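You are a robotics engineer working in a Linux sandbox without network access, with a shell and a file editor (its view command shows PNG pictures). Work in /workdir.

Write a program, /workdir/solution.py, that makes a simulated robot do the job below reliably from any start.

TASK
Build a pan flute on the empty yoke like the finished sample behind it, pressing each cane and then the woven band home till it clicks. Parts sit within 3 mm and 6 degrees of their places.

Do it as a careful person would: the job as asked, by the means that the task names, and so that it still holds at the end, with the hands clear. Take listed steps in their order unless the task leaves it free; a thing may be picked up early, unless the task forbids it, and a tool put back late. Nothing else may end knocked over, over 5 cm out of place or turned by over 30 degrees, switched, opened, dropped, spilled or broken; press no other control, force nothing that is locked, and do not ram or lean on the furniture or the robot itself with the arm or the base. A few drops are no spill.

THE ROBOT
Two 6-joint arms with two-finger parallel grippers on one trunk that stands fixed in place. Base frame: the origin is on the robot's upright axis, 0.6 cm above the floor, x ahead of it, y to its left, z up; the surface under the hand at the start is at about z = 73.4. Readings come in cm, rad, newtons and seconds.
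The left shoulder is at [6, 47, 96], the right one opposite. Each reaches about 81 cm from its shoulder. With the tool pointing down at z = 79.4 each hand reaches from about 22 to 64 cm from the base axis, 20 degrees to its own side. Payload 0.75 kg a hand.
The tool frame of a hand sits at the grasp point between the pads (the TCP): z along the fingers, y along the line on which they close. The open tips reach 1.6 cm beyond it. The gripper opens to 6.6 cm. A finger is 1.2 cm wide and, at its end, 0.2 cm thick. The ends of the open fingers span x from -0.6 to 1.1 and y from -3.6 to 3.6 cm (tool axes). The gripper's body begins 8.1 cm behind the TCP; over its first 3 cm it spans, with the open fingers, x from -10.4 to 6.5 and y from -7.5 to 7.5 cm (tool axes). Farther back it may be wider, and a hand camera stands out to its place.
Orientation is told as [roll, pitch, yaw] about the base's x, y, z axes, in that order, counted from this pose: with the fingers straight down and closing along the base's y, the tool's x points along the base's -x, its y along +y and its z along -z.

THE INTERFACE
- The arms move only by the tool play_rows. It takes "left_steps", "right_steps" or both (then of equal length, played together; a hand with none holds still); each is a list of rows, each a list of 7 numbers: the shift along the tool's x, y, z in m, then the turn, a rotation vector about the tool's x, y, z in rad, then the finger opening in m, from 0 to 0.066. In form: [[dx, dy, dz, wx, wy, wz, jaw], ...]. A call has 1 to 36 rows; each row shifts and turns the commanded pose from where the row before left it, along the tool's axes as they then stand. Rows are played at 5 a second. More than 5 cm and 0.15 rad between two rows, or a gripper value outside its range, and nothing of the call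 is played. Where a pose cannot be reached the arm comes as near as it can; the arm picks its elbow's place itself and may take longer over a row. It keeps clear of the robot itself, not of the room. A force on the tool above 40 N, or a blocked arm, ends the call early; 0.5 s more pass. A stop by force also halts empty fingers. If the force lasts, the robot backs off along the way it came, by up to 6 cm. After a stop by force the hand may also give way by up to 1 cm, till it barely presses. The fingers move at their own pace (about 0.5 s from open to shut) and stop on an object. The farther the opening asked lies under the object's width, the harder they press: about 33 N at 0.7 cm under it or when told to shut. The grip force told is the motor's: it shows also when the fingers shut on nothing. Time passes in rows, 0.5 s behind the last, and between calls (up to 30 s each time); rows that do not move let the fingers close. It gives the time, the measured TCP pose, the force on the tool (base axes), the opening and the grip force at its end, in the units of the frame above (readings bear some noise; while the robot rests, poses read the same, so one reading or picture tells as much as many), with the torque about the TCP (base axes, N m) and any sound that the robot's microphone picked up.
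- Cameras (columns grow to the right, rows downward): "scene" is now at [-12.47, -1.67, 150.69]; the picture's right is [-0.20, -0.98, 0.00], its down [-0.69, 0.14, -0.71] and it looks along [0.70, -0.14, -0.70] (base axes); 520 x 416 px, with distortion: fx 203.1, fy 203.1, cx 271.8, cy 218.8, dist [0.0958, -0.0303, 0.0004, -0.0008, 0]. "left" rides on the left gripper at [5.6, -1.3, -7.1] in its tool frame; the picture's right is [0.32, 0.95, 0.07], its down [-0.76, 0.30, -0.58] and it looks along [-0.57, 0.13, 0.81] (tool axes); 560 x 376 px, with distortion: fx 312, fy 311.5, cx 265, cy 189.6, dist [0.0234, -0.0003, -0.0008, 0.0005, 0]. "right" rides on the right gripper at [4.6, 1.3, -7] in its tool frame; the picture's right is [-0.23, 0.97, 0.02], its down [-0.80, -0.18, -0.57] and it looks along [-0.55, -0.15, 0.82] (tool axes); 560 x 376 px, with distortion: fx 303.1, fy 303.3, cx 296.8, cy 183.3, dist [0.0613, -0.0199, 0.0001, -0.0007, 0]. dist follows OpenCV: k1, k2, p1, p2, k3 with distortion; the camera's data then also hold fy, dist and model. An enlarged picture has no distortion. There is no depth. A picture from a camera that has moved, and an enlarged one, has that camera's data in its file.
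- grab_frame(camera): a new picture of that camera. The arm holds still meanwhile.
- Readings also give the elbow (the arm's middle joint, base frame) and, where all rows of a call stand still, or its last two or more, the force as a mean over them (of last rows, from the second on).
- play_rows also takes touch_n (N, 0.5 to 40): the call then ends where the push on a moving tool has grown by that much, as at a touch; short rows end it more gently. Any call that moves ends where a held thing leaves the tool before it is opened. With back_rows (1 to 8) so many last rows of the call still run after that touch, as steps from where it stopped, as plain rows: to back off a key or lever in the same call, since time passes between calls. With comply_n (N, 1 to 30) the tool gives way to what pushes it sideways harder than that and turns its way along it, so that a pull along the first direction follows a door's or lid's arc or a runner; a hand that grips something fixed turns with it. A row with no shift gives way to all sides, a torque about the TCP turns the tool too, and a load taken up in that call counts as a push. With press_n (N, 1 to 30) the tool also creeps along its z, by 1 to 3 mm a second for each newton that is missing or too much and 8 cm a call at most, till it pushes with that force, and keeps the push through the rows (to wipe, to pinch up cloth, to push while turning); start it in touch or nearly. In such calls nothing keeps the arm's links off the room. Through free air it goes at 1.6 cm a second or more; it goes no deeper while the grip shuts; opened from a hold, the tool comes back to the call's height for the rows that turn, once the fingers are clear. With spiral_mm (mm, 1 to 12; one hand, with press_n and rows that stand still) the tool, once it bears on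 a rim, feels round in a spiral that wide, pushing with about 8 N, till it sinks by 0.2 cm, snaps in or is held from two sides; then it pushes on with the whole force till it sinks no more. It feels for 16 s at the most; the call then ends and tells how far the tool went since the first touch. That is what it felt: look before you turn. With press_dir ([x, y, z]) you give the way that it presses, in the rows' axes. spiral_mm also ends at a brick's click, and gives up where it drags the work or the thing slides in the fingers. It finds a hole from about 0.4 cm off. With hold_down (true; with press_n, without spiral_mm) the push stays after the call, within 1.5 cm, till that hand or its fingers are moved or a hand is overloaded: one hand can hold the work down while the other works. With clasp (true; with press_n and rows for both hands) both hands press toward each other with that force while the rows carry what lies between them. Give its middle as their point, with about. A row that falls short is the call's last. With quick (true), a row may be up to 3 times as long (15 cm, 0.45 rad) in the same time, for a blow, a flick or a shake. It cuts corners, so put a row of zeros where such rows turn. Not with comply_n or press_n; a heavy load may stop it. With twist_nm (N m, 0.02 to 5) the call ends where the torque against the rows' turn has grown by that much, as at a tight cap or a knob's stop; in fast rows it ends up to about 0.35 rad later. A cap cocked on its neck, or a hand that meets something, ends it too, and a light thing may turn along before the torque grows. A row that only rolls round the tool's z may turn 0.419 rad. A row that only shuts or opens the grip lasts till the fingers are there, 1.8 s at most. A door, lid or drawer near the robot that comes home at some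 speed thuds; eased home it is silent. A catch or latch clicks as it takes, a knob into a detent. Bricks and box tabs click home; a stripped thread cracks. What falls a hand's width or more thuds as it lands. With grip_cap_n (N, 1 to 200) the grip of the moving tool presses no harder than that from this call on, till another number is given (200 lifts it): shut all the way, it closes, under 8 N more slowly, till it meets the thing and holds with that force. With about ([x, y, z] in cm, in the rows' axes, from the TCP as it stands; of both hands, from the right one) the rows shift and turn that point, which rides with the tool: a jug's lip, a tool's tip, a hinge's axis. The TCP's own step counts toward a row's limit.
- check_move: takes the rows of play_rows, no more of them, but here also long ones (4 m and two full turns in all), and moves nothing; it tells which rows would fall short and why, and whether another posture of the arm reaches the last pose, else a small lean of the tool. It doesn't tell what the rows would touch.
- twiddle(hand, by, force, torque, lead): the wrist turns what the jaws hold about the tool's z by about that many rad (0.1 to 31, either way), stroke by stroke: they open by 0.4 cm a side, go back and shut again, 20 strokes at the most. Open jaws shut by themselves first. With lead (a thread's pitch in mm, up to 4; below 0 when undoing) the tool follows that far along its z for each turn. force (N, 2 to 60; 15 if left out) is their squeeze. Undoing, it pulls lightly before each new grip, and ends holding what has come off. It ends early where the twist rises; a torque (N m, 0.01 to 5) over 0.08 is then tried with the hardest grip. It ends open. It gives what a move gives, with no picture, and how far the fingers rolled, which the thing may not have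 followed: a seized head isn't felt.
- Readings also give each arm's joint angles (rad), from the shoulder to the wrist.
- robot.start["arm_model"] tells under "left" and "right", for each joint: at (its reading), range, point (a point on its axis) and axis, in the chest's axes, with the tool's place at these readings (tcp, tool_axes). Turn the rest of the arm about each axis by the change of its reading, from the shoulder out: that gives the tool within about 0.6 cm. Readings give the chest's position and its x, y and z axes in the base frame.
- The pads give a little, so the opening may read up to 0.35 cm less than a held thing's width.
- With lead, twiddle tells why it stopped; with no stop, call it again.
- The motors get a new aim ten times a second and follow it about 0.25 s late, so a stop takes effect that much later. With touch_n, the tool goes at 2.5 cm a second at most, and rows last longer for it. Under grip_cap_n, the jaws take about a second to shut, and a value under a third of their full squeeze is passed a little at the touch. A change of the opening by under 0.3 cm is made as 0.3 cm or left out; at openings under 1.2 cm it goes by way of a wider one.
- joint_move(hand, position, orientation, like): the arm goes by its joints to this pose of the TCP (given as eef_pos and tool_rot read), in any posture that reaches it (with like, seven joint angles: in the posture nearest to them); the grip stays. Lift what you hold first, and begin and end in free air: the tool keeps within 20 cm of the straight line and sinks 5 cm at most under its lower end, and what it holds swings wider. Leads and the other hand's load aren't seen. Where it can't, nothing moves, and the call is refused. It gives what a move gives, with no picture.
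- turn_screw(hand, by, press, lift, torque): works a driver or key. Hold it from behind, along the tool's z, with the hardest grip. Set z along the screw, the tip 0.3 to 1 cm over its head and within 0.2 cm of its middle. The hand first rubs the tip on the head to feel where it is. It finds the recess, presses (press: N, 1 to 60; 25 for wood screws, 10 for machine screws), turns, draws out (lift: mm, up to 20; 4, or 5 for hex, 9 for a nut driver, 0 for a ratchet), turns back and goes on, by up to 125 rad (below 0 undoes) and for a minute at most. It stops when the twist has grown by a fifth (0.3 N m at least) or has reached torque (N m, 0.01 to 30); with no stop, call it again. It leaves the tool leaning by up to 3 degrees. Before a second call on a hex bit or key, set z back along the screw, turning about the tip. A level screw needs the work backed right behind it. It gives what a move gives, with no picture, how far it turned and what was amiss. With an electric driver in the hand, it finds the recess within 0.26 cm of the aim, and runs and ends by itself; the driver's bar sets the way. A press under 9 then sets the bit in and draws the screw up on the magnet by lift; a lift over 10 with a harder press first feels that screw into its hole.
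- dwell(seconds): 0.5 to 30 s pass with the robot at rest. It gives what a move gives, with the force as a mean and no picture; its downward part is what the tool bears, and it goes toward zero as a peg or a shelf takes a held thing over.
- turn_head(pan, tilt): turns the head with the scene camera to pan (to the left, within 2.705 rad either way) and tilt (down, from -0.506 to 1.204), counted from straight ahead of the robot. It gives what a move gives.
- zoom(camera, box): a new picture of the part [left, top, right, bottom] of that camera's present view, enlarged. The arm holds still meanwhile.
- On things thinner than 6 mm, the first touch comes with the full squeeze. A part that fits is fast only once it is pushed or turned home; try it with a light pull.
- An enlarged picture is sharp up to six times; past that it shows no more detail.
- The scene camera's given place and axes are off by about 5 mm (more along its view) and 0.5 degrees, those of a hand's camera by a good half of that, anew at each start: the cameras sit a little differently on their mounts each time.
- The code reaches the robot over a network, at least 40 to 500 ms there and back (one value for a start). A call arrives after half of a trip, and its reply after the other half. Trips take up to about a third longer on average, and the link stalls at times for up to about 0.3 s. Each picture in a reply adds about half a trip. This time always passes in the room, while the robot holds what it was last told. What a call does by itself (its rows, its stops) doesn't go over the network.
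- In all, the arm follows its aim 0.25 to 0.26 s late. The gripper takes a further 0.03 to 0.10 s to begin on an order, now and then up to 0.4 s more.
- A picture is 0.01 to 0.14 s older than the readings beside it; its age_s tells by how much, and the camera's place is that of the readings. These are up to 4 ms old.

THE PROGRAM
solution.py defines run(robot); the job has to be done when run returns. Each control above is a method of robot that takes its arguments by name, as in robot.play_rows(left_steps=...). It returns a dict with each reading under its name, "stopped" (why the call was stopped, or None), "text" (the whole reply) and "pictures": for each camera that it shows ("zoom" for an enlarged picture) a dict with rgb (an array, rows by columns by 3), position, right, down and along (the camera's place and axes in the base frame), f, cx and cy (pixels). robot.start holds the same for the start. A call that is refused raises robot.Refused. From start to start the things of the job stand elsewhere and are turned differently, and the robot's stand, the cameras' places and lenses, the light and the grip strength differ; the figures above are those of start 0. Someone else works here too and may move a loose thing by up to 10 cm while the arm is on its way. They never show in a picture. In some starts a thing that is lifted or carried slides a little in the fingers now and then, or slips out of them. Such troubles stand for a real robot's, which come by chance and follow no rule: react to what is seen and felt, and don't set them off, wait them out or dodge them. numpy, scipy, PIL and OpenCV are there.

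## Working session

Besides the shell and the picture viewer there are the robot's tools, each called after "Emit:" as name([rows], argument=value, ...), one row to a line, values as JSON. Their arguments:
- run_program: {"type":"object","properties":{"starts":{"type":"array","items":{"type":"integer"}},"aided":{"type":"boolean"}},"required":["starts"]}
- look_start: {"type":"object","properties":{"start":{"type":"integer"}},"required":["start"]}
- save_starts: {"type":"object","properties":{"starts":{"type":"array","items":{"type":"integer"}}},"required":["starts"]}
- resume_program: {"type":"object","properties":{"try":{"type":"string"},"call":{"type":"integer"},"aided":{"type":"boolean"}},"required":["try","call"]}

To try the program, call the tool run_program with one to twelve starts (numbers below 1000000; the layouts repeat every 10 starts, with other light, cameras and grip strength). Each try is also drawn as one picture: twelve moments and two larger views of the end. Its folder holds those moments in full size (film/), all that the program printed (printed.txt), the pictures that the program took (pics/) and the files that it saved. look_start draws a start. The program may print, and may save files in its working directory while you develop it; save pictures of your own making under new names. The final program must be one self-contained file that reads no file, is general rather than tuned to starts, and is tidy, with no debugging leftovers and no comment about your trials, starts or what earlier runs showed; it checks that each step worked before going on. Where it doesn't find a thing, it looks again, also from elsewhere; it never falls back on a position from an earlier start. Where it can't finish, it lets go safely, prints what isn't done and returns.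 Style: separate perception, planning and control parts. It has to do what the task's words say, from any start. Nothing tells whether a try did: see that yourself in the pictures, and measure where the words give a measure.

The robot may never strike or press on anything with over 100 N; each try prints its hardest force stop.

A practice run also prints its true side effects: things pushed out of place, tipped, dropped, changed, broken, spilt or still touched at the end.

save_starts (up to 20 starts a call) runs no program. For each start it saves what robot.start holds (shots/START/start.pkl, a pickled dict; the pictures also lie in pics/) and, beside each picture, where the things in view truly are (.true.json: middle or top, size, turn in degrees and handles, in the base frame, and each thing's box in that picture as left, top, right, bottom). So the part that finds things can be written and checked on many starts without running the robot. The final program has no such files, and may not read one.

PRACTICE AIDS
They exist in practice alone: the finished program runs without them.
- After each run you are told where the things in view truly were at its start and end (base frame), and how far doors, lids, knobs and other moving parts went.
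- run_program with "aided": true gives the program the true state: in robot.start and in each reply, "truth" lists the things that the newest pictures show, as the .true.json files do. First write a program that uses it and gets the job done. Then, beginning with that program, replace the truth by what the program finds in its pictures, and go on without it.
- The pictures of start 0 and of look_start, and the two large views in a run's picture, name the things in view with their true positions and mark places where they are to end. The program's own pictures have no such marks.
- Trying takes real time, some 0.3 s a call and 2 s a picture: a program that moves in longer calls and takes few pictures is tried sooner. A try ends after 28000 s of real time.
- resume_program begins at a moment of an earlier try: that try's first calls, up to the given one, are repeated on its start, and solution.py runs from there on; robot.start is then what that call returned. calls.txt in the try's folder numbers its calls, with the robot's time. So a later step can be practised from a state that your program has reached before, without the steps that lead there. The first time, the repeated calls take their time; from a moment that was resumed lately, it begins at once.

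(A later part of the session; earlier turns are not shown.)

```bash
cd /workdir && cat src/20_fit.py src/30_see.py
```

```text
# ======================================================================================
# Perception: laying the edges of known shapes on pictures
# ======================================================================================

class View:
    """An undistorted picture with its camera.

    blind: marks the pixels that tell nothing; screens: the bodies that may hide others in it.
    """

    BINS = 12

    def __init__(self, picture):
        self.focal = np.array([picture["f"], picture.get("fy", picture["f"])], float)
        self.centre = np.array([picture["cx"], picture["cy"]], float)
        axes = np.column_stack([picture[axis] for axis in ("right", "down", "along")])
        self.frame = pose(picture["position"], spin(spin_of(axes)))
        self.rgb = np.asarray(picture["rgb"], np.float32)
        self.size = np.array(self.rgb.shape[1::-1])
        self.lens = np.array(picture.get("dist", np.zeros(5)), float)
        if self.lens.any():
            matrix = np.diag([*self.focal, 1.0])
            matrix[:2, 2] = self.centre
            maps = cv2.initUndistortRectifyMap(matrix, self.lens, None, matrix,
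                                               self.rgb.shape[1::-1], cv2.CV_32FC1)
            self.rgb = cv2.remap(self.rgb, *maps, cv2.INTER_CUBIC, borderMode=cv2.BORDER_REPLICATE)
        self.smooth = cv2.GaussianBlur(self.rgb, (0, 0), 0.9)
        self.slopes = [cv2.Scharr(self.smooth, -1, *order) / 32 for order in ((1, 0), (0, 1))]
        strength = np.sqrt((self.slopes[0] ** 2 + self.slopes[1] ** 2).sum(2))
        self.faint = float(np.clip(3.5 * np.percentile(strength, 35), 2.5, 7.0))
        self.blind, self.screens = np.zeros(self.rgb.shape[:2], np.uint8), []
        self._gaps = None

    @property
    def eye(self):
        return self.frame[:3, 3]

    def project(self, points):
        local = (points - self.eye) @ self.frame[:3, :3]
        return self.centre + self.focal * local[..., :2] / np.maximum(local[..., 2:], 0.3)

    def raw_pixels(self, points):
        """Where the points lie in the camera's own, distorted picture."""
        flat = np.clip((self.project(points) - self.centre) / self.focal, -1.4, 1.4)
        r2 = (flat ** 2).sum(-1, keepdims=True)
        return self.centre + self.focal * flat * (1 + self.lens[0] * r2 + self.lens[1] * r2 ** 2)

    def cells(self, pixels):
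        whole = np.clip(np.rint(pixels), 0, self.size - 1).astype(int)
        return whole[..., 1], whole[..., 0]

    def faces(self, points):
        return self.shows(self.project(points)) & ((points - self.eye) @ self.frame[:3, 2] > 2)

    def shows(self, pixels):
        inside = ((pixels > 3) & (pixels < self.size - 4)).all(-1)
        return inside & (self.blind[self.cells(pixels)] == 0)

    @staticmethod
    def sample(image, pixels):
        return cv2.remap(image, pixels.astype(np.float32), None, cv2.INTER_CUBIC)

    def edge_gaps(self):
        """For each direction, the distance of each pixel from an edge that runs that way."""
        if self._gaps is None:
            dx, dy = self.slopes
            xx, yy, xy = (dx * dx).sum(2), (dy * dy).sum(2), (dx * dy).sum(2)
            across, strength = 0.5 * np.arctan2(2 * xy, xx - yy), 50 * np.sqrt(xx + yy)
            edges = cv2.Canny(np.int16(strength * np.cos(across)), np.int16(strength * np.sin(across)),
                              50 * self.faint, 90 * self.faint, L2gradient=True) > 0
            edges &= self.blind == 0
            edges[[0, -1]] = edges[:, [0, -1]] = False
            runs = (np.abs(np.cos(across - k * np.pi / self.BINS)) < 0.3 for k in range(self.BINS))
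            self._gaps = np.array([cv2.distanceTransform(np.uint8(~(edges & run)), cv2.DIST_L2, 3)
                                   for run in runs])
            self._gaps[:, [0, -1]] = self._gaps[:, :, [0, -1]] = 99
        return self._gaps

    def edges_near(self, pixels, normals, reach):
        """Offset along each normal to the likeliest edge within reach, and how clear it is."""
        steps = np.arange(-np.ceil(reach) - 1, np.ceil(reach) + 1.1, 0.5)
        track = pixels[:, None] + steps[:, None] * normals[:, None]
        profile = np.linalg.norm(sum(self.sample(slope, track) * normals[:, None, [k]]
                                     for k, slope in enumerate(self.slopes)), axis=2)
        before, here, after = profile[:, :-2], profile[:, 1:-1], profile[:, 2:]
        peaks = (here >= before) & (here > after) & (here > self.faint)
        clarity = peaks * here / (here + self.faint)
        best = np.arange(len(pixels)), (clarity * np.exp(-(steps[1:-1] / reach) ** 2)).argmax(1)
        bend = np.minimum(before[best] - 2 * here[best] + after[best], -1e-6)
        fine = np.clip(0.25 * (before[best] - after[best]) / bend, -0.5, 0.5)
        return steps[1:-1][best[1]] + fine, clarity[best]


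class Doubt:
    """How far a pose may be off: the covariance of a shift and a turn about a pivot."""

    def __init__(self, pivot, shift, turn, axes=np.eye(3)):
        self.pivot = np.array(pivot, float)
        root = np.kron(np.eye(2), axes) * np.r_[np.ones(3) * shift, np.ones(3) * turn]
        self.spread = root @ root.T + 1e-10 * np.eye(6)

    def __add__(self, other):
        lever = np.eye(6)
        lever[:3, 3:] = skew(other.pivot - self.pivot)
        total = Doubt(self.pivot, 0, 0)
        total.spread = self.spread + lever @ other.spread @ lever.T
        return total

    def motion(self, step):
        return pose(step[:3]) @ turn_about(self.pivot, spin(step[3:]))


class Fit:
    """Finds the rigid motion that lays the edges of some bodies on those in the views.

    motion: what takes the bodies from where they were expected to where they are seen.
    counts, support: for each view, how many edge points show and what share was found.
    """

    def __init__(self, bodies, views, doubt, tries=4000):
        self.bodies, self.views, self.doubt = bodies, views, doubt
        starts = [np.zeros(6)] + (self._search(tries) if tries else [])
        rough = max((self._settle(step, (5, 3, 2)) for step in starts), key=lambda found: found[0])
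        self.score, self.step, self.support = self._settle(rough[1], (2.5, 1.8, 1.5))
        self.motion = doubt.motion(self.step)
        self.frame = self.motion @ bodies[0].frame
        self.counts = [len(self._visible(view, self.step)[0]) for view in views]

    def holds(self, share, count=40):
        """Whether that many edge points show, and that share of them was found."""
        return sum(self.counts) >= count and np.dot(self.support, self.counts) > share * sum(self.counts)

    def _visible(self, view, step):
        """Edge points and directions, before the motion, that the view shows after it."""
        motion = self.doubt.motion(step)
        moved = [body.at(motion @ body.frame) for body in self.bodies]
        outlines = [body.shape.outline(carry(inverse(body.frame), view.eye)) for body in moved]
        points = np.vstack([carry(body.frame, p) for body, (p, _) in zip(moved, outlines)])
        runs = np.vstack([t @ body.frame[:3, :3].T for body, (_, t) in zip(moved, outlines)])
        keep = view.faces(points)
        points, runs = points[keep], runs[keep]
        for body in moved + [screen for screen in view.screens if screen not in self.bodies]:
            keep = ~body.hides(points, view.eye)
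            points, runs = points[keep], runs[keep]
        return carry(inverse(motion), points), runs @ motion[:3, :3]

    def _search(self, tries):
        """A few distinct motions that fit roughly, by annealed random search."""
        random = np.random.default_rng(0)
        root = np.linalg.cholesky(self.doubt.spread)
        samples, stiffness = [], np.zeros((6, 6))
        for view in self.views:
            points, runs = self._visible(view, np.zeros(6))
            if len(points) < 8:
                continue
            _, normals, rates = self._linearise(view, points, runs, np.zeros(6))
            bins = np.rint(np.arctan2(-normals[:, 0], normals[:, 1]) / np.pi * View.BINS).astype(int) % View.BINS
            rare_first = np.argsort(random.random(len(bins)) * np.bincount(bins)[bins])
            pick = rare_first[:np.clip(len(bins) // 3, 60, 220)]
            samples.append((view, points[pick] - self.doubt.pivot, bins[pick]))
            stiffness += root.T @ rates[pick].T @ rates[pick] @ root / len(pick)
        if not samples:
            return []

        def merit(draws, blur):
            steps = draws @ root.T
            turns = spin(steps[:, 3:]).transpose(0, 2, 1)
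            total = -0.002 * (draws ** 2).sum(1)
            for view, arms, bins in samples:
                cells = view.cells(view.project(arms @ turns + self.doubt.pivot + steps[:, None, :3]))
                gaps = np.minimum(view.edge_gaps()[(bins, *cells)], 99)
                total += (1 / (1 + (gaps / blur) ** 2)).mean(1) / len(samples)
            return total

        def leaders(draws, blur, count):
            draws, kept = draws[np.argsort(-merit(draws, blur))], []
            while len(draws) and len(kept) < count:
                kept.append(draws[0])
                apart = draws - draws[0]
                draws = draws[((apart @ stiffness) * apart).sum(1) > blur ** 2]
            return np.array(kept)

        best = leaders(1.2 * random.normal(size=(tries, 6)), 5.0, 60)
        for reach, blur, count in ((4.0, 4.0, 30), (2.5, 3.0, 12), (1.3, 2.0, 4)):
            wobble = np.linalg.cholesky(np.linalg.inv(stiffness / reach ** 2 + 3 * np.eye(6)))
            draws = np.repeat(best, 1200 // len(best), axis=0)
            draws += random.normal(size=draws.shape) @ wobble.T
            best = leaders(np.vstack([best, draws]), blur, count)
        return list(best @ root.T)

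    def _linearise(self, view, points, runs, step):
        """Pixels and normals of edge points, and their travel per unit of further motion."""
        motion = self.doubt.motion(step)
        points, runs = carry(motion, points), runs @ motion[:3, :3].T
        pixels = view.project(points)
        normals = unit(view.project(points + 0.01 * runs) - pixels)[:, ::-1] * (-1, 1)
        rates = np.column_stack([((view.project(points + 1e-3 * axis) - pixels) * normals).sum(1)
                                 for axis in (X, Y, Z)]) / 1e-3
        arms = points - self.doubt.pivot - step[:3]
        return pixels, normals, np.hstack([rates, np.cross(arms, rates)])

    def _settle(self, step, reaches):
        """Robust least squares on the distances to the nearest edges."""
        prior = np.linalg.inv(self.doubt.spread)
        edges = [self._visible(view, step) for view in self.views]
        for reach in np.repeat(reaches, 3):
            stiffness, pull, support = prior.copy(), -prior @ step, []
            for view, (points, runs) in zip(self.views, edges):
                if len(points) < 8:
                    support.append(0.0)
                    continue
                pixels, normals, rates = self._linearise(view, points, runs, step)
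                offsets, clarity = view.edges_near(pixels, normals, reach)
                near = np.maximum(1 - (offsets / reach) ** 2, 0) * view.shows(pixels)
                weights = clarity * near ** 2
                stiffness += rates.T @ (weights[:, None] * rates)
                pull += rates.T @ (weights * offsets)
                support.append(float(np.mean(near * np.minimum(1.4 * clarity, 1))))
            change = np.linalg.solve(stiffness, pull)
            step = np.r_[step[:3] + change[:3], spin_of(spin(change[3:]) @ spin(step[3:]))]
        score = np.mean(support) - 0.002 * step @ prior @ step
        return score, step, support


# ======================================================================================
# Perception: finding the things
# ======================================================================================

TABLE_ABOUT = 73.4
WORK_AREA = ((18.0, -66.0), (78.0, 66.0))
CELL = 0.5
WARMTH, REDNESS = np.array([1, 0, -1]), np.array([1, -1.5, 0.5])


class Trouble(Exception):
    """A step did not work."""


class Bench:
    """What is known about the things on the table."""

    def __init__(self):
        self.table = TABLE_ABOUT
        self.stand, self.yoke, self.racks = None, None, []
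        self.canes = [Body(shape, None, name + " cane") for shape, name in zip(CANES, CANE_NAMES)]
        self.band = Body(BAND, None, "band")
        self.seated = []

    def things(self, but=()):
        return [body for body in (self.stand, self.yoke, *self.racks, *self.canes, self.band)
                if body is not None and body.frame is not None and body not in but]

    def seat(self, part):
        """The pose of a cane or of the band on the finished flute."""
        if part is self.band:
            return self.yoke.frame @ pose(BAND_SEAT * Z)
        return self.yoke.frame @ pose((HOLES[self.canes.index(part)], 0, CANE_SEAT))

    def engaged(self, part):
        """Whether a part is so far on its way onto the yoke that it can only slide home."""
        place = inverse(self.seat(part)) @ part.frame
        return np.hypot(*place[:2, 3]) < 0.8 and place[2, 3] < 3.0 and place[2, 2] > np.cos(12 * DEG)


def corners(frame, low, high):
    return carry(frame, list(itertools.product(*zip(low, high))))


def girth(part):
    """The width of a cane or of the band between the jaws."""
    return BAND_WIDTH if part.shape is BAND else 2 * CANE_RADII[CANES.index(part.shape)]


class Eyes:
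    """Takes pictures and keeps the bench up to date. The head camera sets the frame."""

    def __init__(self, link, bench, arms):
        self.link, self.bench, self.arms = link, bench, arms
        self.whole = {name: View(picture) for name, picture in link.start["pictures"].items()}
        self.wood = None  # how much warmer in colour wood is than the table

    def turn_head(self, pan, tilt):
        self.link.call("turn_head", pan=pan, tilt=tilt)
        self.whole["scene"] = View(self.link.call("grab_frame", camera="scene")["pictures"]["scene"])

    def _zoom(self, camera, points, margin):
        whole = self.whole[camera]
        padded = np.vstack([points + margin * axis for axis in (X, Y, Z, -X, -Y, -Z)])
        pixels = np.clip(whole.raw_pixels(padded), 0, whole.size)
        half = whole.size * np.clip((np.ptp(pixels, axis=0) / whole.size).max(), 1 / 6, 0.94) / 2
        middle = np.clip((pixels.min(0) + pixels.max(0)) / 2, half, whole.size - half)
        box = np.rint(np.r_[middle - half, middle + half]).astype(int).tolist()
        view = View(self.link.call("zoom", camera=camera, box=box)["pictures"]["zoom"])
        view.frame = whole.frame
        return view

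    def _screens(self, viewer=None):
        return self.bench.things() + [body for arm in self.arms if arm is not viewer for body in arm.bodies()]

    def from_head(self, points, margin=2.0):
        view = self._zoom("scene", points, margin)
        view.screens = self._screens()
        return view

    def from_hand(self, arm, points=None, margin=1.0):
        """A picture from a hand's camera, all of it or round the points, with its fingers masked."""
        self.whole[arm.name].frame = arm.hand @ arm.camera
        if points is None:
            view = View(self.link.call("grab_frame", camera=arm.name)["pictures"][arm.name])
            view.frame = arm.hand @ arm.camera
        else:
            view = self._zoom(arm.name, points, margin)
        for side in SIDES:
            for levels in itertools.pairwise(FINGER[:4, 0]):
                outline = view.project(carry(arm.hand, finger_points(arm.width, side, levels)))
                cv2.fillConvexPoly(view.blind, cv2.convexHull(np.int32(outline)), 1)
        view.blind, view.screens = cv2.dilate(view.blind, np.ones((9, 9), np.uint8)), self._screens(arm)
        return view

    def mount_camera(self, arm):
        """Corrects the camera's place on the hand by where it sees the open fingertips."""
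        view = self.from_hand(arm)
        view.blind[:] = 0
        fit = Fit([Body(fingertip_shape(arm.width), arm.hand)], [view], Doubt(view.eye, 0.25, 0.3 * DEG))
        if fit.holds(0.65):
            arm.camera = inverse(fit.frame) @ view.frame

    def plan_view(self, height, look):
        """The work area from above, on a level that high over the table, in log colours less the table's.

        What the known things hide is left blank.
        """
        (x0, y0), (x1, y1) = WORK_AREA
        grid = np.stack(np.meshgrid(np.arange(x0, x1, CELL), np.arange(y0, y1, CELL),
                                    [self.bench.table + height], indexing="ij"), -1)[:, :, 0]
        view, points = look(grid[::10, ::10].reshape(-1, 3)), grid.reshape(-1, 3)
        beneath = view.eye + (points - view.eye) * (view.eye[2] - self.bench.table) / (view.eye[2] - points[0, 2])
        hidden = np.any([~view.faces(points)] + [body.hides(beneath, view.eye) for body in view.screens], axis=0)
        bare = cv2.dilate(np.uint8(hidden).reshape(grid.shape[:2]), np.ones((3, 3), np.uint8)) == 0
        colours = np.log(np.maximum(view.sample(view.smooth, view.project(grid)), 0) + 10)
        return (colours - np.median(colours[bare], axis=0)) * bare[..., None]

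    def bars(self, mask, length, width, count):
        """Level poses on the table of the bars of that size that fill the mask best."""
        reach = np.arange(-round(length / 2 / CELL) - 4, round(length / 2 / CELL) + 5) * CELL
        offsets = np.stack(np.meshgrid(reach, reach, indexing="ij"), -1)
        yaws, fills = np.arange(0, np.pi, 3 * DEG), []
        for yaw in yaws:
            beyond = (np.abs(offsets @ spin(yaw * Z)[:2, :2]) - (length / 2, width / 2)).max(-1)
            inside, rim = np.clip(0.5 - beyond / CELL, 0, 1), (beyond > 0.5) & (beyond < 2)
            fills.append(cv2.filter2D(np.float32(mask), -1, inside / inside.sum() - 0.5 * rim / rim.sum()))
        fill, found = np.max(fills, axis=0), []
        places = np.moveaxis(np.indices(mask.shape), 0, -1) * CELL + WORK_AREA[0]
        while len(found) < count and fill.max() > 0.3:
            cell = np.unravel_index(fill.argmax(), fill.shape)
            axes = spin(yaws[np.argmax([one[cell] for one in fills])] * Z)
            found.append(pose((*places[cell], self.bench.table), axes))
            fill[(np.abs((places - places[cell]) @ axes[:2, :2]) < (0.9 * length, 2 * width)).all(-1)] = 0
        return found

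    def find_fixtures(self):
        """Finds the yoke on its stand and the two racks, and levels the head camera by them."""
        bench, stands, racks = self.bench, [], []
        warmth = self.plan_view(1.5, self.from_head) @ WARMTH
        self.wood = np.percentile(warmth, 98.5)
        for guess in self.bars(warmth > 0.5 * self.wood, 22, 7, 7):
            view = self.from_head(corners(guess, (-14, -4, 0), (14, 4, 12)), 3.0)
            doubt = Doubt(guess[:3, 3], (1.5, 0.8, 0.1), (0, 0, 3 * DEG), guess[:3, :3]) \
                + Doubt(guess[:3, 3], (0, 0, 1.5), 0.5 * DEG, align(Z, view.eye - guess[:3, 3]))
            rack = Fit([Body(RACK, guess)], [view], doubt, tries=8000)
            stand = Fit([Body(STAND, guess), Body(YOKE, guess)], [view], doubt, tries=8000)
            flipped = guess @ pose(axes=spin(np.pi * Z))
            other = Fit([Body(STAND, flipped), Body(YOKE, flipped)], [view], doubt, tries=8000)
            best = max(rack, stand, other, key=lambda fit: fit.score)
            if best.holds(0.55):
                (racks if best is rack else stands).append((best, view))
            if stands and len(racks) == 2:
                break
        else:
            raise Trouble("the yoke and its two racks were not found")
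        fit, view = stands[0]
        level = turn_about(view.eye, align(fit.frame[:3, 2], Z))
        self.whole["scene"].frame = level @ view.frame
        bench.stand, bench.yoke = Body(STAND, level @ fit.frame), Body(YOKE, level @ fit.frame)
        bench.table, bench.racks = bench.stand.frame[2, 3], []
        for fit, view in racks:
            view.frame, frame = level @ view.frame, level @ fit.frame
            sight = frame[:3, 3] - view.eye
            frame = pose(view.eye + sight * (bench.table - view.eye[2]) / sight[2],
                         align(frame[:3, 2], Z) @ frame[:3, :3])
            doubt = Doubt(frame[:3, 3], (0.2, 0.2, 0.05), (0.1 * DEG, 0.1 * DEG, DEG))
            bench.racks.append(Body(RACK, Fit([Body(RACK, frame)], [view], doubt, tries=0).frame))

    def find_racked(self):
        """Tells by their lengths which cane stands in which rack hole."""
        canes, fits = self.bench.canes, []
        for rack in self.bench.racks:
            view = self.from_head(corners(rack.frame, (-10, -2, 0), (10, 2, 17.5)))
            for along in np.arange(-3, 4) * RACK_PITCH / 2:
                foot = carry(rack.frame, (along, 0, RACK_FLOOR))
                doubt = Doubt(foot, (0.1, 0.1, 0.03), (0.6 * DEG, 0.6 * DEG, 0))
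                fits.append([Fit([cane.at(pose(foot))], [view], doubt, tries=0) for cane in canes])
        merits = np.array([[(fit.support[0] - 0.45) * fit.counts[0] for fit in row] for row in fits])
        for hole, k in zip(*linear_sum_assignment(-np.maximum(merits, 0))):
            canes[k].frame = fits[hole][k].frame if fits[hole][k].holds(0.5) else None

    def find_again(self, part, look):
        """Whether a part is found close to where it was."""
        doubt = Doubt(part.frame[:3, 3], 0.15, 2 * DEG)
        fit = Fit([part], [look(part.corners, 2.0)], doubt)
        part.frame = fit.frame if fit.holds(0.58) else None
        return part.frame is not None

    def find_on_yoke(self, part, look):
        """Whether a part is found at its seat or stuck above it."""
        guess = raised(self.bench.seat(part), 0.5)
        view = look(part.at(guess).corners, 3.0)
        fit = Fit([part.at(guess)], [view], Doubt(guess[:3, 3], (0.05, 0.05, 1.0), DEG))
        part.frame = fit.frame if fit.holds(0.62) else None
        return part.frame is not None

    def _resting(self, part, bar, eye):
        """Poses in which a part would look like this bar on the table, each with its doubt."""
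        for turn in (0, np.pi):
            level = bar @ pose(axes=spin(turn * Z))
            if part is self.bench.band:
                yield level, Doubt(bar[:3, 3], (0.7, 0.7, 0.08), (0.2 * DEG, 0.2 * DEG, 3 * DEG))
            else:
                lying = level @ pose((-part.shape.high[2] / 2, 0, girth(part) / 2 + 0.15), spin(90 * DEG * Y))
                yield lying, Doubt(bar[:3, 3], (1.2, 0.5, 0.08), (0, 1.5 * DEG, 4 * DEG), bar[:3, :3])
        if part is not self.bench.band:
            foot = bar[:3, 3] + (eye - bar[:3, 3]) * (1, 1, 0) * (part.shape.high[2] / 2 - 1) / (eye[2] - bar[2, 3])
            yield pose(foot), Doubt(foot, (1.2, 1.2, 0.05), (0.3 * DEG, 0.3 * DEG, 0))

    def find_on_table(self, part, look):
        """Whether a part is found anywhere on the bare table."""
        if part is self.bench.band:
            redness = self.plan_view(BAND_HEIGHT, look) @ REDNESS
            mask = redness > 0.5 * np.percentile(redness, 99.8)
        else:
            mask = self.plan_view(1.0, look) @ WARMTH > 0.6 * self.wood
        for bar in self.bars(mask, np.max(part.shape.high - part.shape.low), girth(part), 4):
            view = look(corners(bar, (-10, -2, 0), (10, 2, 2)), 3.0)
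            fit = max((Fit([part.at(guess)], [view], doubt) for guess, doubt in self._resting(part, bar, view.eye)),
                      key=lambda fit: fit.score)
            if fit.holds(0.6):
                part.frame = fit.frame
                return True
        return False

    def find_hand(self, arm, tries=3000, but=()):
        """Corrects where the hand is by how its camera sees the bench. Gives the view, and if that worked."""
        view = self.from_hand(arm)
        fit = Fit(self.bench.things(but), [view], arm.linkage.doubt(arm.q), tries)
        if fit.holds(0.52, 100):
            arm.seen_at(inverse(fit.motion) @ arm.hand)
            view.frame = arm.hand @ arm.camera
        return view, fit.holds(0.52, 100)

    def sight(self, arm, part):
        """Finds a part from the hand that is about to take or press it."""
        view, found = self.find_hand(arm, but=[part])
        fit = Fit([part], [view], Doubt(part.middle, 0.2 if found else 0.4, DEG))
        if not fit.holds(0.5):
            raise Trouble(f"the {part.name} is not where it was")
        part.frame = fit.frame

    def yoke_views(self, watcher, points):
        """Pictures round the points from the head and from a hand, both set right by the stand."""
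        views = [self.from_head(points, 2.0), self.from_hand(watcher, points, 1.2)]
        for view in views:
            fit = Fit([self.bench.yoke, self.bench.stand], [view], Doubt(self.bench.yoke.middle, 0.1, 0.2 * DEG), 0)
            view.frame = inverse(fit.motion) @ view.frame
        watcher.seen_at(views[1].frame @ inverse(watcher.camera))
        return views

    def watch(self, arm, watcher=None):
        """Finds how the load sits in the hand, from the head and, at the yoke, from the other hand too."""
        part = arm.load
        if watcher:
            views = self.yoke_views(watcher, np.vstack([part.corners, part.at(self.bench.seat(part)).corners]))
        else:
            views = [self.from_head(part.corners)]
        fits = []
        for scale, tries in ((1, 3000), (3, 20000), (8, 40000)):
            slide = scale * np.array([(0.3, 0.05, 0.3), (0.4 * DEG, 2.5 * DEG, 0.4 * DEG)])
            doubt = Doubt(carry(arm.hand, PINCH), *slide, arm.hand[:3, :3]) + arm.linkage.doubt(arm.q)
            fits.append(Fit([part], views, doubt, tries))
            if fits[-1].holds(0.62):
                break
        fit = max(fits, key=lambda fit: fit.score)
        if not fit.holds(0.5):
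            raise Trouble(f"the {part.name} is not seen in the hand")
        part.frame, arm.held = fit.frame, inverse(arm.hand) @ fit.frame

    def inspect(self, part, watcher):
        """Finds a part that was left on the yoke, and tells whether it sits in its place."""
        seat = part.frame = self.bench.seat(part)
        views = self.yoke_views(watcher, part.corners)
        fit = max((Fit([part], views, Doubt(seat[:3, 3], (0.07, 0.07, rise), DEG)) for rise in (0.15, 1.5)),
                  key=lambda fit: fit.score)
        if not fit.holds(0.5):
            raise Trouble(f"the {part.name} is not seen on the yoke")
        part.frame = fit.frame
        return np.linalg.norm(fit.step[:3]) < SEAT_GAP and np.linalg.norm(fit.step[3:]) < SEAT_TILT
```

```bash
cd /workdir && cat src/40_kin.py src/50_plan.py
```

```text
# ======================================================================================
# Planning: the arms' kinematics
# ======================================================================================

JOINTS = [0, 1, 3, 4, 5, 6]  # the third of the seven readings is a fixed joint
TOOL_DOWN = np.diag([-1.0, 1.0, -1.0])


def turn_onto(axis, a, b):
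    """The angle about the axis that takes a toward b."""
    return np.arctan2(axis @ np.cross(a, b), a @ b - (a @ axis) * (b @ axis))


class Linkage:
    """One arm: waist, shoulder, elbow and a wrist whose three axes meet in a point.

    flaws: the errors of the six joints' zeros, then the shift and the turn of the arm's foot.
    """

    def __init__(self, model, chest):
        self.flaws, self.foot = np.zeros(12), np.eye(4)
        self.flaw_spread = np.diag(np.repeat((0.012, 0.04, 0.8, 0.006), 3) ** 2)
        self.limits = np.array(model["range"])[JOINTS]
        self.points = carry(chest, np.array(model["point"])[JOINTS])
        self.axes = unit(np.array(model["axis"])[JOINTS]) @ chest[:3, :3].T
        self.tool = chest @ pose(model["tcp"], spin(spin_of(np.transpose(model["tool_axes"]))))
        self.tool, self.points, self.axes = self.links(-np.array(model["at"])[JOINTS])
        self.shoulder = self.points[1]

    def links(self, q):
        """The tool's pose, and a point on each joint's axis and its direction."""
        motion, points, axes = self.foot, [], []
        for point, axis, turn in zip(self.points, self.axes, spin(self.axes * (q + self.flaws[:6])[:, None])):
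            points.append(carry(motion, point))
            axes.append(motion[:3, :3] @ axis)
            motion = motion @ turn_about(point, turn)
        return motion @ self.tool, np.array(points), np.array(axes)

    def forward(self, q):
        return self.links(q)[0]

    def jacobian(self, q):
        tool, points, axes = self.links(q)
        return np.vstack([np.cross(axes, tool[:3, 3] - points).T, axes.T])

    def posture(self, tool):
        """The joint angles for this pose with the elbow up and the wrist bent forward, or None."""
        axes, upper, fore = self.axes, self.points[2] - self.shoulder, self.points[4] - self.points[2]
        motion = inverse(self.foot) @ tool @ inverse(self.tool)
        wrist = carry(motion, self.points[4]) - self.shoulder
        lengths = np.linalg.norm([upper, fore], axis=1)
        cosine = (wrist @ wrist - lengths @ lengths) / (2 * lengths.prod())
        if abs(cosine) >= 1:
            return None
        waist = turn_onto(axes[0], X, wrist)
        elbow = turn_onto(axes[2], fore, upper) + np.arccos(cosine)
        lift = turn_onto(axes[1], upper + spin(axes[2] * elbow) @ fore, spin(-axes[0] * waist) @ wrist)
        first, second, third = spin(axes[:3] * [[waist], [lift], [elbow]])
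        rest = (first @ second @ third).T @ motion[:3, :3]
        roll = turn_onto(axes[3], np.cross(axes[4], self.tool[:3, 2]), rest @ self.tool[:3, 2])
        rest = spin(-axes[3] * roll) @ rest
        bend = turn_onto(axes[4], axes[5], rest @ axes[5])
        twist = turn_onto(axes[5], axes[4], spin(-axes[4] * bend) @ rest @ axes[4])
        q = np.array([waist, lift, elbow, roll, bend, twist]) - self.flaws[:6]
        if self.leeway(q) <= 0:
            return None
        return q + np.linalg.solve(self.jacobian(q), offset(self.forward(q), tool))

    def leeway(self, q):
        """How far the posture is from a joint's stop, a straight elbow or a straight wrist."""
        return min((q - self.limits[:, 0]).min(), (self.limits[:, 1] - q).min(),
                   q[2] - 0.38, q[4] - 0.15)

    def _flaw_rates(self, q):
        lever = np.eye(6)
        lever[:3, 3:] = skew(self.shoulder - self.forward(q)[:3, 3])
        return np.hstack([self.jacobian(q), lever])

    def doubt(self, q):
        """How far the tool may be from where this model puts it."""
        doubt, rates = Doubt(self.forward(q)[:3, 3], 0.18, 0.4 * DEG), self._flaw_rates(q)
        doubt.spread += rates @ self.flaw_spread @ rates.T
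        return doubt

    def learn(self, q, tool):
        """A Kalman update of the flaws by where the tool was seen in this posture."""
        rates = self._flaw_rates(q)
        gain = self.flaw_spread @ rates.T @ np.linalg.inv(self.doubt(q).spread)
        self.flaws += gain @ offset(self.forward(q), tool)
        self.flaw_spread -= gain @ rates @ self.flaw_spread
        self.foot = pose(self.flaws[6:9]) @ turn_about(self.shoulder, spin(self.flaws[9:]))


# ======================================================================================
# Planning: grips, viewpoints and routes
# ======================================================================================

STAND_OFF, AMPLE = 5.0, 4.0
GRIP_ROOM, RELEASE_ROOM = 2.0, 0.7


def hold_at(point, lean, heading=0.0, pinch=PINCH):
    """A hand that pinches the point with level jaws, leaning back from upright, its camera below."""
    return pose(point, spin(heading * Z) @ spin(-lean * Y) @ TOOL_DOWN) @ pose(-pinch)


class Planner:
    """Chooses poses by a rating that is 1 with ample room and 0 at a touch or a joint's stop."""

    def __init__(self, bench, arms, head):
        self.bench, self.arms, self.head = bench, arms, head

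    def clearance(self, arm, q, jaw, things, load=None, table=True):
        """The least gap from the arm in this posture to the table and the things."""
        tool, joints, _ = arm.linkage.links(q)
        hand = Body(arm.shape(jaw), tool @ arm.error)
        balls = [(carry(hand.frame, hand.shape.points), 0.04 * np.linalg.norm(hand.shape.points - TIP, axis=1)),
                 (np.linspace(joints[2], joints[4], 9), 4.5)]
        if load:
            balls.append(load.at(hand.frame @ arm.held).spine())
        points = np.vstack([centres for centres, _ in balls])
        radii = np.concatenate([np.broadcast_to(radius, len(centres)) for centres, radius in balls])
        gap = (points[:, 2] - radii).min() - self.bench.table if table else AMPLE
        for body in things:
            size = np.linalg.norm(body.shape.high - body.shape.low) / 2
            near = np.linalg.norm(points - body.middle, axis=1) < size + radii + min(gap, AMPLE)
            if near.any():
                spine, radius = body.spine()
                gap = min(gap, (body.distance(points[near]) - radii[near]).min())
                if radius < 1.2:
                    gap = min(gap, hand.distance(spine).min() - radius + 0.2)
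        return min(gap, AMPLE)

    def rate(self, arm, hands, jaw, but=(), floor=0.0):
        """The worst rating of these poses of the hand; it gives up once that is under the floor."""
        postures, rating = [], 1.0
        for hand in hands:
            postures.append(arm.posture(hand))
            rating = -1.0 if postures[-1] is None else min(rating, arm.linkage.leeway(postures[-1]) / 0.35)
            if rating <= floor:
                return rating
        for q in postures:
            rating = min(rating, self.clearance(arm, q, jaw, self.bench.things(but)) / 0.8)
            if rating <= floor:
                break
        return rating

    @staticmethod
    def hidden(part, eye, screens):
        """The share of the part that the screens hide from the eye."""
        points = carry(part.frame, part.shape.outline(carry(inverse(part.frame), eye))[0][::9])
        return np.any([screen.hides(points, eye) for screen in screens], axis=0).mean()

    def turns(self, part, frame):
        """The poses of a part that cannot be told from this one."""
        if part is self.bench.band:
            return [frame]
        if abs(frame[2, 2]) < 0.7:
            across = unit(np.cross(Z, frame[:3, 2]))
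            return [pose(frame[:3, 3], np.column_stack([np.cross(across, frame[:3, 2]), across, frame[:3, 2]]))]
        axes = align(Z, frame[:3, 2]) @ self.bench.yoke.frame[:3, :3]
        return [pose(frame[:3, 3], axes @ spin(turn * DEG * Z)) for turn in range(0, 360, 10)]

    def holds(self, part):
        """Poses of a hand on the part, in the part's frame, the most favoured first."""
        if part is self.bench.band:
            return [hold_at((side * x, 0, 1.15), lean * DEG, (side > 0) * np.pi, PINCH + 0.15 * Z)
                    for x in (3.0, 5.0, 7.0, 8.5, 0.0) for lean in (35, 42, 25, 47, 5) for side in SIDES]
        length = part.shape.high[2]
        heights = sorted({min(height, length - 1.2) for height in (7.8, 10.5)})
        return [hold_at(height * Z, lean * DEG) for height in heights for lean in (60, 70, 50)]

    def taking(self, arm, part, frame, hold):
        """The best pose of the hand to take the part there by this hold, with its rating."""
        best = 0.0, None
        for turned in self.turns(part, frame):
            hand = turned @ hold
            hands = [raised(hand, 0.45), hand @ pose(-STAND_OFF * Z), raised(hand, 5)]
            rating = self.rate(arm, hands, girth(part) + GRIP_ROOM, [part], best[0])
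            if rating > best[0]:
                hidden = self.hidden(part.at(frame), (hands[1] @ arm.camera)[:3, 3], self.bench.things([part]))
                rating *= (1 - 0.03 * np.abs(arm.posture(hands[0])[3])) * (1 - 0.8 * hidden)
                best = max(best, (rating, hand), key=lambda option: option[0])
        return best

    def placing(self, arm, part, frame, hold, start):
        """The best turn of the part to bring it down there from the start posture, with its rating."""
        best = 0.0, None
        threaded = part is self.bench.band and frame[2, 3] > self.bench.table + YOKE_TOP
        for turned in self.turns(part, frame):
            hand = turned @ hold
            hands = [raised(hand, rise) for rise in ((0, 6, 14) if threaded else (0.45, 6))]
            rating = self.rate(arm, hands + [hand @ pose(-3 * Z)], girth(part) + RELEASE_ROOM, [part], best[0])
            if rating > best[0]:
                hidden = self.hidden(part.at(frame), self.head, [Body(arm.shape(girth(part)), hand)])
                rating *= (1 - 0.5 * hidden) * (1 - 0.03 * np.abs(arm.posture(hands[0]) - start).max())
                best = max(best, (rating, turned), key=lambda option: option[0])
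        return best

    def transfer(self, arm, part, source, goal, enough=0.6):
        """The hand's pose to take the part at the source so that it can go to the goal, rated."""
        best = 0.0, None
        for hold in self.holds(part):
            rating, hand = self.taking(arm, part, source, hold)
            if rating > best[0]:
                rating = min(rating, self.placing(arm, part, goal, hold, arm.posture(raised(hand, 0.45)))[0])
                best = max(best, (rating, hand), key=lambda option: option[0])
            if best[0] > enough:
                break
        return best

    def pressing(self, arm, part, point):
        """The best pose of the shut hand to push down on this point of the part, with its rating."""
        best = 0.0, None
        for lean, heading in itertools.product((45, 60, 30, 70), range(0, 360, 10)):
            hand = hold_at(point, lean * DEG, heading * DEG, TIP)
            hands = [raised(hand, rise) for rise in (0.9, 3.0)]
            rating = self.rate(arm, hands, 0.0, floor=best[0])
            if rating > best[0]:
                rating *= 1 - 0.03 * np.abs(arm.posture(hands[0]) - arm.q).max()
                best = max(best, (rating, hand), key=lambda option: option[0])
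        return best

    def free_spots(self, part):
        """Poses for the part on the bare table before the yoke, where both arms may reach it."""
        stand = self.bench.stand.frame
        turns = (0, 30, -30, 60, -60, 90, -90) if part is self.bench.band else (0,)
        for turn, ahead, aside in itertools.product(turns, (-14, -19), (0, 8, -8, 16, -16)):
            place = carry(stand, ahead * Y) * (1, 0.4, 1) + aside * Y
            spot = part.at(pose(place, stand[:3, :3] @ spin(turn * DEG * Z)))
            if min(body.distance(spot.spine()[0]).min() for body in self.bench.things([part])) > 5:
                yield spot.frame

    def relay(self, builder, part):
        """An arm, its pose to take the part, and a spot where the builder can take it in turn."""
        best = 0.0, None
        for spot in self.free_spots(part):
            onward = self.transfer(builder, part, spot, self.bench.seat(part))[0]
            for arm in self.arms if onward > best[0] else ():
                rating, hand = self.transfer(arm, part, part.frame, spot)
                best = max(best, (min(rating, onward), (arm, hand, spot)), key=lambda option: option[0])
                if rating > 0.5 and onward > 0.2:
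                    return best
        return best

    def outlooks(self, arm):
        """Unlike postures, well above the bench, in which the hand's camera sees the fixtures."""
        stand = self.bench.stand
        for lean, heading, aside in ((10, 10, 20), (20, 60, 10), (50, 75, 10), (45, 5, 15),
                                     (30, 30, 25), (55, 40, 5), (5, 40, 27), (40, 90, 20)):
            target = carry(stand.frame, (-arm.side * aside, 0, 9))
            camera = hold_at(target, lean * DEG, -arm.side * heading * DEG) @ arm.camera
            for away in range(22, 45, 4):
                q = arm.posture(pose(target - away * camera[:3, 2], camera[:3, :3]) @ inverse(arm.camera))
                if q is not None and arm.linkage.leeway(q) > 0.15 \
                        and self.clearance(arm, q, OPEN, self.bench.things()) >= AMPLE:
                    yield q
                    break

    def viewpoint(self, arm, point):
        """A posture in which the hand's camera sees the point on the yoke from low and aside."""
        best, yoke = (0.0, None), self.bench.yoke
        marks = np.vstack([yoke.spine()[0] + height * Z for height in (0, 7, 14)])
        for aside, away, rise in itertools.product((36, 44, 28), (27, 32, 23), (20, 28)):
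            along = yoke.frame[:3, :3] @ spin(-arm.side * aside * DEG * Z) @ spin(-rise * DEG * X) @ Y
            right = unit(np.cross(Z, along))
            camera = pose(point - away * along, np.column_stack([right, np.cross(along, right), along]))
            hand = camera @ inverse(arm.camera)
            q = arm.posture(hand)
            if q is not None:
                rating = min(1.0, arm.linkage.leeway(q) / 0.2, self.clearance(arm, q, OPEN, self.bench.things()) / 3)
                rating /= 1 + 3 * Body(arm.shape(OPEN), hand).hides(marks, self.head).mean()
                best = max(best, (rating, q), key=lambda option: round(option[0], 1))
        if best[1] is None:
            raise Trouble("no place to watch the yoke from")
        return best[1]

    def route(self, arm, goal):
        """Postures that lead to the goal clear of everything, or None."""
        things = self.bench.things([arm.load])
        things += [body for other in self.arms if other is not arm for body in other.bodies()]

        def gap(q):
            return self.clearance(arm, q, arm.width, things, arm.load)

        ends = [(arm.linkage.forward(q)[:3, 3], gap(q)) for q in (arm.q, goal)]

        def clear(q, margin):
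            place = arm.linkage.forward(q)[:3, 3]
            need = min(margin, *(room - 0.5 + margin * np.linalg.norm(place - end) / 12 for end, room in ends))
            return (q > arm.linkage.limits[:, 0]).all() and gap(q) > need

        lifts = [np.array([0, -up - back, 2 * back, 0, 0, 0]) for up in (0, 0.12, 0.25, 0.45) for back in (0, 0.2)]
        detours = sorted(itertools.product(lifts, lifts), key=lambda pair: np.abs(pair).sum())
        for margin, (first, last) in itertools.product((2.0, 0.8), detours):
            path = [arm.q + first, goal + last, goal]
            if ends[1][1] > 0 and all(clear(q, margin) for q in arm.paced(path, 1 + margin)):
                return path
        return None
```

```bash
cd /workdir && cat dev/dbg.py dev/t_all.py dev/t_x.py dev/x_body.py dev/off.py dev/tools.py; ls runs | tail -30
```

```text
# ---- development instrumentation ----
import pickle,time,traceback
np.set_printoptions(precision=2,suppress=True,linewidth=220)
QUIET=False
import os; os.makedirs('snaps',exist_ok=True)
LOGF=open('dbg.txt','w'); NCALL=[0]
def log(*a): print(f'[{NCALL[0]}]',*a,file=LOGF); LOGF.flush()
def extra(r): return ' | '.join(l for l in r['text'].split('\n') if l and not l.startswith(('left','right','chest','head','clock')))
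class Rec:
    def __init__(s,robot): s._r=robot; s.start=robot.start; s.Refused=robot.Refused; s.clock=0
    def __getattr__(s,n):
        f=getattr(s._r,n)
        def g(**k):
            r=f(**k); NCALL[0]+=1; s.last=r
            if 'left_force' in r: s.moved=r
            if 'clock' in r: s.clock=r['clock']
            if (n in('play_rows','joint_move','dwell') or 'heard' in r['text']) and extra(r): log('   TEXT',extra(r)[:260])
            return r
        return g
def _draw(fit,k):
    v=fit.views[k]; S=2; im=cv2.resize(np.clip(v.rgb,0,255).astype('u1'),None,fx=S,fy=S,interpolation=cv2.INTER_CUBIC)
    P,T=fit._visible(v,fit.step)
    if len(P)>1:
        px,n,_=fit._linearise(v,P,T,fit.step); o,c=v.edges_near(px,n,1.5)
        for p,oo,cc in zip(px,o,c):
            q=np.rint(((p+.5)*S-.5)*8).astype(int); cv2.circle(im,(int(q[0]),int(q[1])),7,(0,255,0) if cc>0 and abs(oo)<1 else (255,0,255),-1,cv2.LINE_AA,3)
    return im[:,:,::-1]
_F=Fit.__init__; NFIT=[0]
def _init(s,*a,**k):
    import sys
    _F(s,*a,**k); who=sys._getframe(1).f_code.co_name
    if who in('<listcomp>','find_racked','find_fixtures','<genexpr>'): return
    NFIT[0]+=1
    if (not QUIET and who!='yoke_views') or min(s.support)<0.55: log('    fit',NFIT[0],who,s.bodies[0].name,len(s.bodies),'sup',np.array(s.support),s.counts,'step',s.step[:3],s.step[3:]/DEG)
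    if s.bodies[0].name or who!='watch' or len(s.bodies)==1:
        for k in range(len(s.views)): cv2.imwrite(f'f{NFIT[0]:04d}_{k}.jpg',_draw(s,k),[cv2.IMWRITE_JPEG_QUALITY,80])
Fit.__init__=_init
def wrap(cls,name,after=None):
    f=getattr(cls,name)
    def g(s,*a,**k):
        if after is None: log('>',name,*[getattr(x,'name','') for x in a],'t=%.0f'%JOB[0].link.robot.clock if JOB else '')
        r=f(s,*a,**k)
        if after: after(s,r,*a,**k)
        return r
    setattr(cls,name,g)
JOB=[]
for _n,_f in list(vars(Job).items()):
    if callable(_f) and not _n.startswith('_') and not isinstance(_f,staticmethod) and _n not in('placing',): wrap(Job,_n)
def _mv(tag):
    def f(s,r,hand,*a,**k): QUIET or log('  ',tag,s.name,'miss mm',10*(s.hand-hand)[:3,3],'deg',spin_of(s.hand[:3,:3]@hand[:3,:3].T)/DEG,'F',np.round(s.link.robot.moved[s.name+'_force']),'w',s.width)
    return f
wrap(Arm,'slide',_mv('slide')); wrap(Arm,'urge',lambda s,r,h,p,w:_mv(f'urge {p}')(s,r,h))
wrap(Arm,'grip',lambda s,r,j:log('   grip',s.name,round(j,2),'->',s.width,s.link.robot.moved[s.name+'_gripper_force']))
def _w(s,r,arm,watcher=None,*a,**k):
    m=inverse(s.bench.seat(arm.load))@arm.load.frame
    log('   WATCH mm',10*m[:3,3],'tilt',m[:2,2]/DEG,'yaw %.1f'%(np.arctan2(m[1,0],m[0,0])/DEG),'pinch',carry(inverse(arm.held),PINCH).round(1),'f',NFIT[0])
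wrap(Eyes,'watch',_w)
def _t(s,r,arm,part,src,goal,*a,**k):
    if r[1] is None: log('   transfer',arm.name,part.name,'none'); return
    z=r[1][:3,2]; log('   transfer',arm.name,part.name,'%.2f'%r[0],'at',carry(inverse(src)@r[1],PINCH),'lean %.0f az %.0f'%(np.arccos(-z[2])/DEG,np.arctan2(z[1],z[0])/DEG),'q',arm.posture(r[1]))
wrap(Planner,'transfer',_t)
def snapshot(job,name):
    r=job.link.robot
    for v in job.eyes.whole.values(): v.rgb=v.smooth=v.slopes=v.blind=None
    job.link.start=None; job.link.robot=None
    class P(pickle.Pickler):
        def persistent_id(s,o):
            for k,v in SHARED().items():
                if o is v: return k
    P(open(f'snaps/snap_{NCALL[0]:03d}_{name}.pkl','wb')).dump(job)
    job.link.start=None; job.link.robot=r
    name=='a' or log('SNAP',name)
@functools.cache
def SHARED():
    d={k:v for k,v in globals().items() if isinstance(v,(type,Shape))}; d.update({f'cane{i}':c for i,c in enumerate(CANES)}); return d
def restore(robot,data,n):
    import io
    class U(pickle.Unpickler):
        def persistent_load(s,k): return SHARED()[k]
    job=U(io.BytesIO(data)).load(); NCALL[0]=n
    job.link.start=None; job.link.robot=robot
    JOB[:]=[job]; return job
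def resume(robot,pattern):
    import glob,os
    f=glob.glob(pattern.replace('S',os.getcwd().split('start')[-1].split('_')[0]))[0]
    return restore(robot,open(f,'rb').read(),int(f.split('snap_')[1][:3]))
wrap(Eyes,'inspect',lambda s,r,p,w:log('   INSPECT',p.name,r,10*(m:=inverse(s.bench.seat(p))@p.frame)[:3,3],'tilt',m[:2,2]/DEG,'f',NFIT[0],'clicks',s.link.clicks,truth(s.link.robot,p.name.split()[0].replace('band','woven'))))
_P=Arm.press
def _press(s,*a,**k):
    h=s.hand; n=NCALL[0]; r=_P(s,*a,**k); log('   PRESS calls',NCALL[0]-n,'moved',10*(s.hand-h)[:3,3]); return r
Arm.press=_press

wrap(Arm,'play',lambda s,r,*a,**k: JOB and snapshot(JOB[0],'a'))
def truth(robot,word):
    t=robot.last.get('truth') or []
    t=t.get('things',t) if isinstance(t,dict) else t
    return [(x['centre'],x['tilt'],x['foot_top_z']) for x in t if word in x['name']]
def run(robot):
    robot=Rec(robot); job=Job(robot); JOB.append(job)
    try:
        job.survey(); b=job.bench
        for part in b.canes[::-job.builder.side]+[b.band]:
            snapshot(job,part.name.split()[0]); job.mount(part)
        snapshot(job,'end')
    except Exception: log(traceback.format_exc()[-700:]); print(traceback.format_exc()[-100:])
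    log('cpu',time.process_time())
def rock(self, push, sway, pattern=(1, 1, -1, -1, 1, 1, -1, -1, 0)):
    rates = self.linkage.jacobian(self.q)[:3].T / self.STIFFNESS[:, None]
    out = unit((self.hand[:3, 3] - self.linkage.shoulder) * (1, 1, 0))
    self.play([self.q + self.sag(self.q) + rates @ (push * Z + side * sway * out) for side in pattern])
def run(robot):
    robot=Rec(robot); job=resume(robot,'/workdir/runs/015_startS/snap_*orange.pkl'); b=job.bench; arm=job.builder; part=b.canes[1]
    _s=Arm.slide
    class Done(Exception): pass
    def sl(s,*a,**k):
        if s.load: raise Done
        return _s(s,*a,**k)
    Arm.slide=sl
    try: job.fetch(part)
    except Done: pass
    Arm.slide=_s
    h0=arm.hand; a0=arm.aim.copy(); q0=arm.q.copy(); Ji=np.linalg.inv(arm.linkage.jacobian(q0))
    def show(tag):
        r=arm.reply; job.eyes.from_head(part.corners)
        log(tag,'d mm',10*(arm.hand-h0)[:3,3],'rot',offset(h0,arm.hand)[3:]/DEG,'F',arm.force,truth(robot,'orange'))
    def jam():
        arm.play(np.linspace(arm.aim,a0+Ji@np.r_[-1,0,0,0,0,0],4)[1:]); arm.play(np.linspace(arm.aim,a0+Ji@np.r_[-.5,0,1.3,0,0,0],4)[1:]); show('jam')
    try:
        show('grip'); exec(open('/workdir/dev/x_body.py').read(),{**globals(),**locals()})
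    except Exception: log(traceback.format_exc()[-700:])
for push in (22,22,28,28,28,34,34,34,34,34,34,34,34,34,34,34):
    rock(arm,push,0,(0,)*12); show(f'up {push} t={robot.clock}')
    if (arm.hand-h0)[2,3]>2.6: break
import os
os.makedirs('/tmp/off',exist_ok=True); os.chdir('/tmp/off')
exec(open('/workdir/dev/tools.py').read())
exec(open('/workdir/dev/dbg.py').read())
def log(*a): print(*a)
class Fake: clock=0
def load(pattern):
    f=sorted(glob.glob('/workdir/runs/'+pattern))[-1]; return restore(Fake(),open(f,'rb').read(),0)
import sys,json,glob,pickle,time
sys.path.insert(0,'/workdir/dev')
for _f in sorted(glob.glob('/workdir/src/*.py')): exec(compile(open(_f).read(),_f,'exec'))
from mont import mont
np.set_printoptions(precision=3,suppress=True,linewidth=200)
def loadpic(f):
    p={k:(np.array(v) if isinstance(v,list) else v) for k,v in json.load(open(f[:-3]+'json')).items()};p['rgb']=np.ascontiguousarray(cv2.imread(f)[:,:,::-1]);return p
def draw(fit,k=0,S=2,im=None,step=None):
    v=fit.views[k]; step=fit.step if step is None else step
    if im is None: im=cv2.resize(np.clip(v.rgb,0,255).astype('u1'),None,fx=S,fy=S,interpolation=cv2.INTER_CUBIC)
    P,T=fit._visible(v,step)
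    if len(P)<2: return im
    px,n,_=fit._linearise(v,P,T,step); o,c=v.edges_near(px,n,1.5)
    for p,oo,cc in zip(px,o,c):
        q=np.rint(((p+.5)*S-.5)*8).astype(int); cv2.circle(im,(int(q[0]),int(q[1])),int(4*S),(0,255,0) if cc>0 and abs(oo)<1 else (255,0,255),-1,cv2.LINE_AA,3)
    return im
def yawpose(p,deg): return pose(p,spin(Z*deg*DEG))
def back(v,px,z):
    d=v.frame[:3,:3]@np.r_[(np.array(px)-v.centre)/v.focal,1]; return v.eye+d*(z-v.eye[2])/d[2]
def rpose(r,h): return pose(r[h+'_eef_pos'],Rotation.from_euler('xyz',r[h+'_tool_rot']).as_matrix()@TOOL_DOWN)
def rq(r,h): return np.array(r[h+'_joint angles'])[JOINTS]
def linkage(s,h): return Linkage(s['arm_model'][h],pose(s['chest position'],np.transpose(s['chest axes'])))
011_start25
011_start8
011_start9
012_start0
012_start25
013_start25
014_start0
014_start25
014_start7
014_start9
015_start0
015_start1
015_start2
015_start25
015_start7
015_start9
016_start7
017_start7
018_start7
019_start7
020_start10
020_start11
020_start13
020_start14
020_start16
020_start18
020_start2
020_start25
020_start7
020_start9
```

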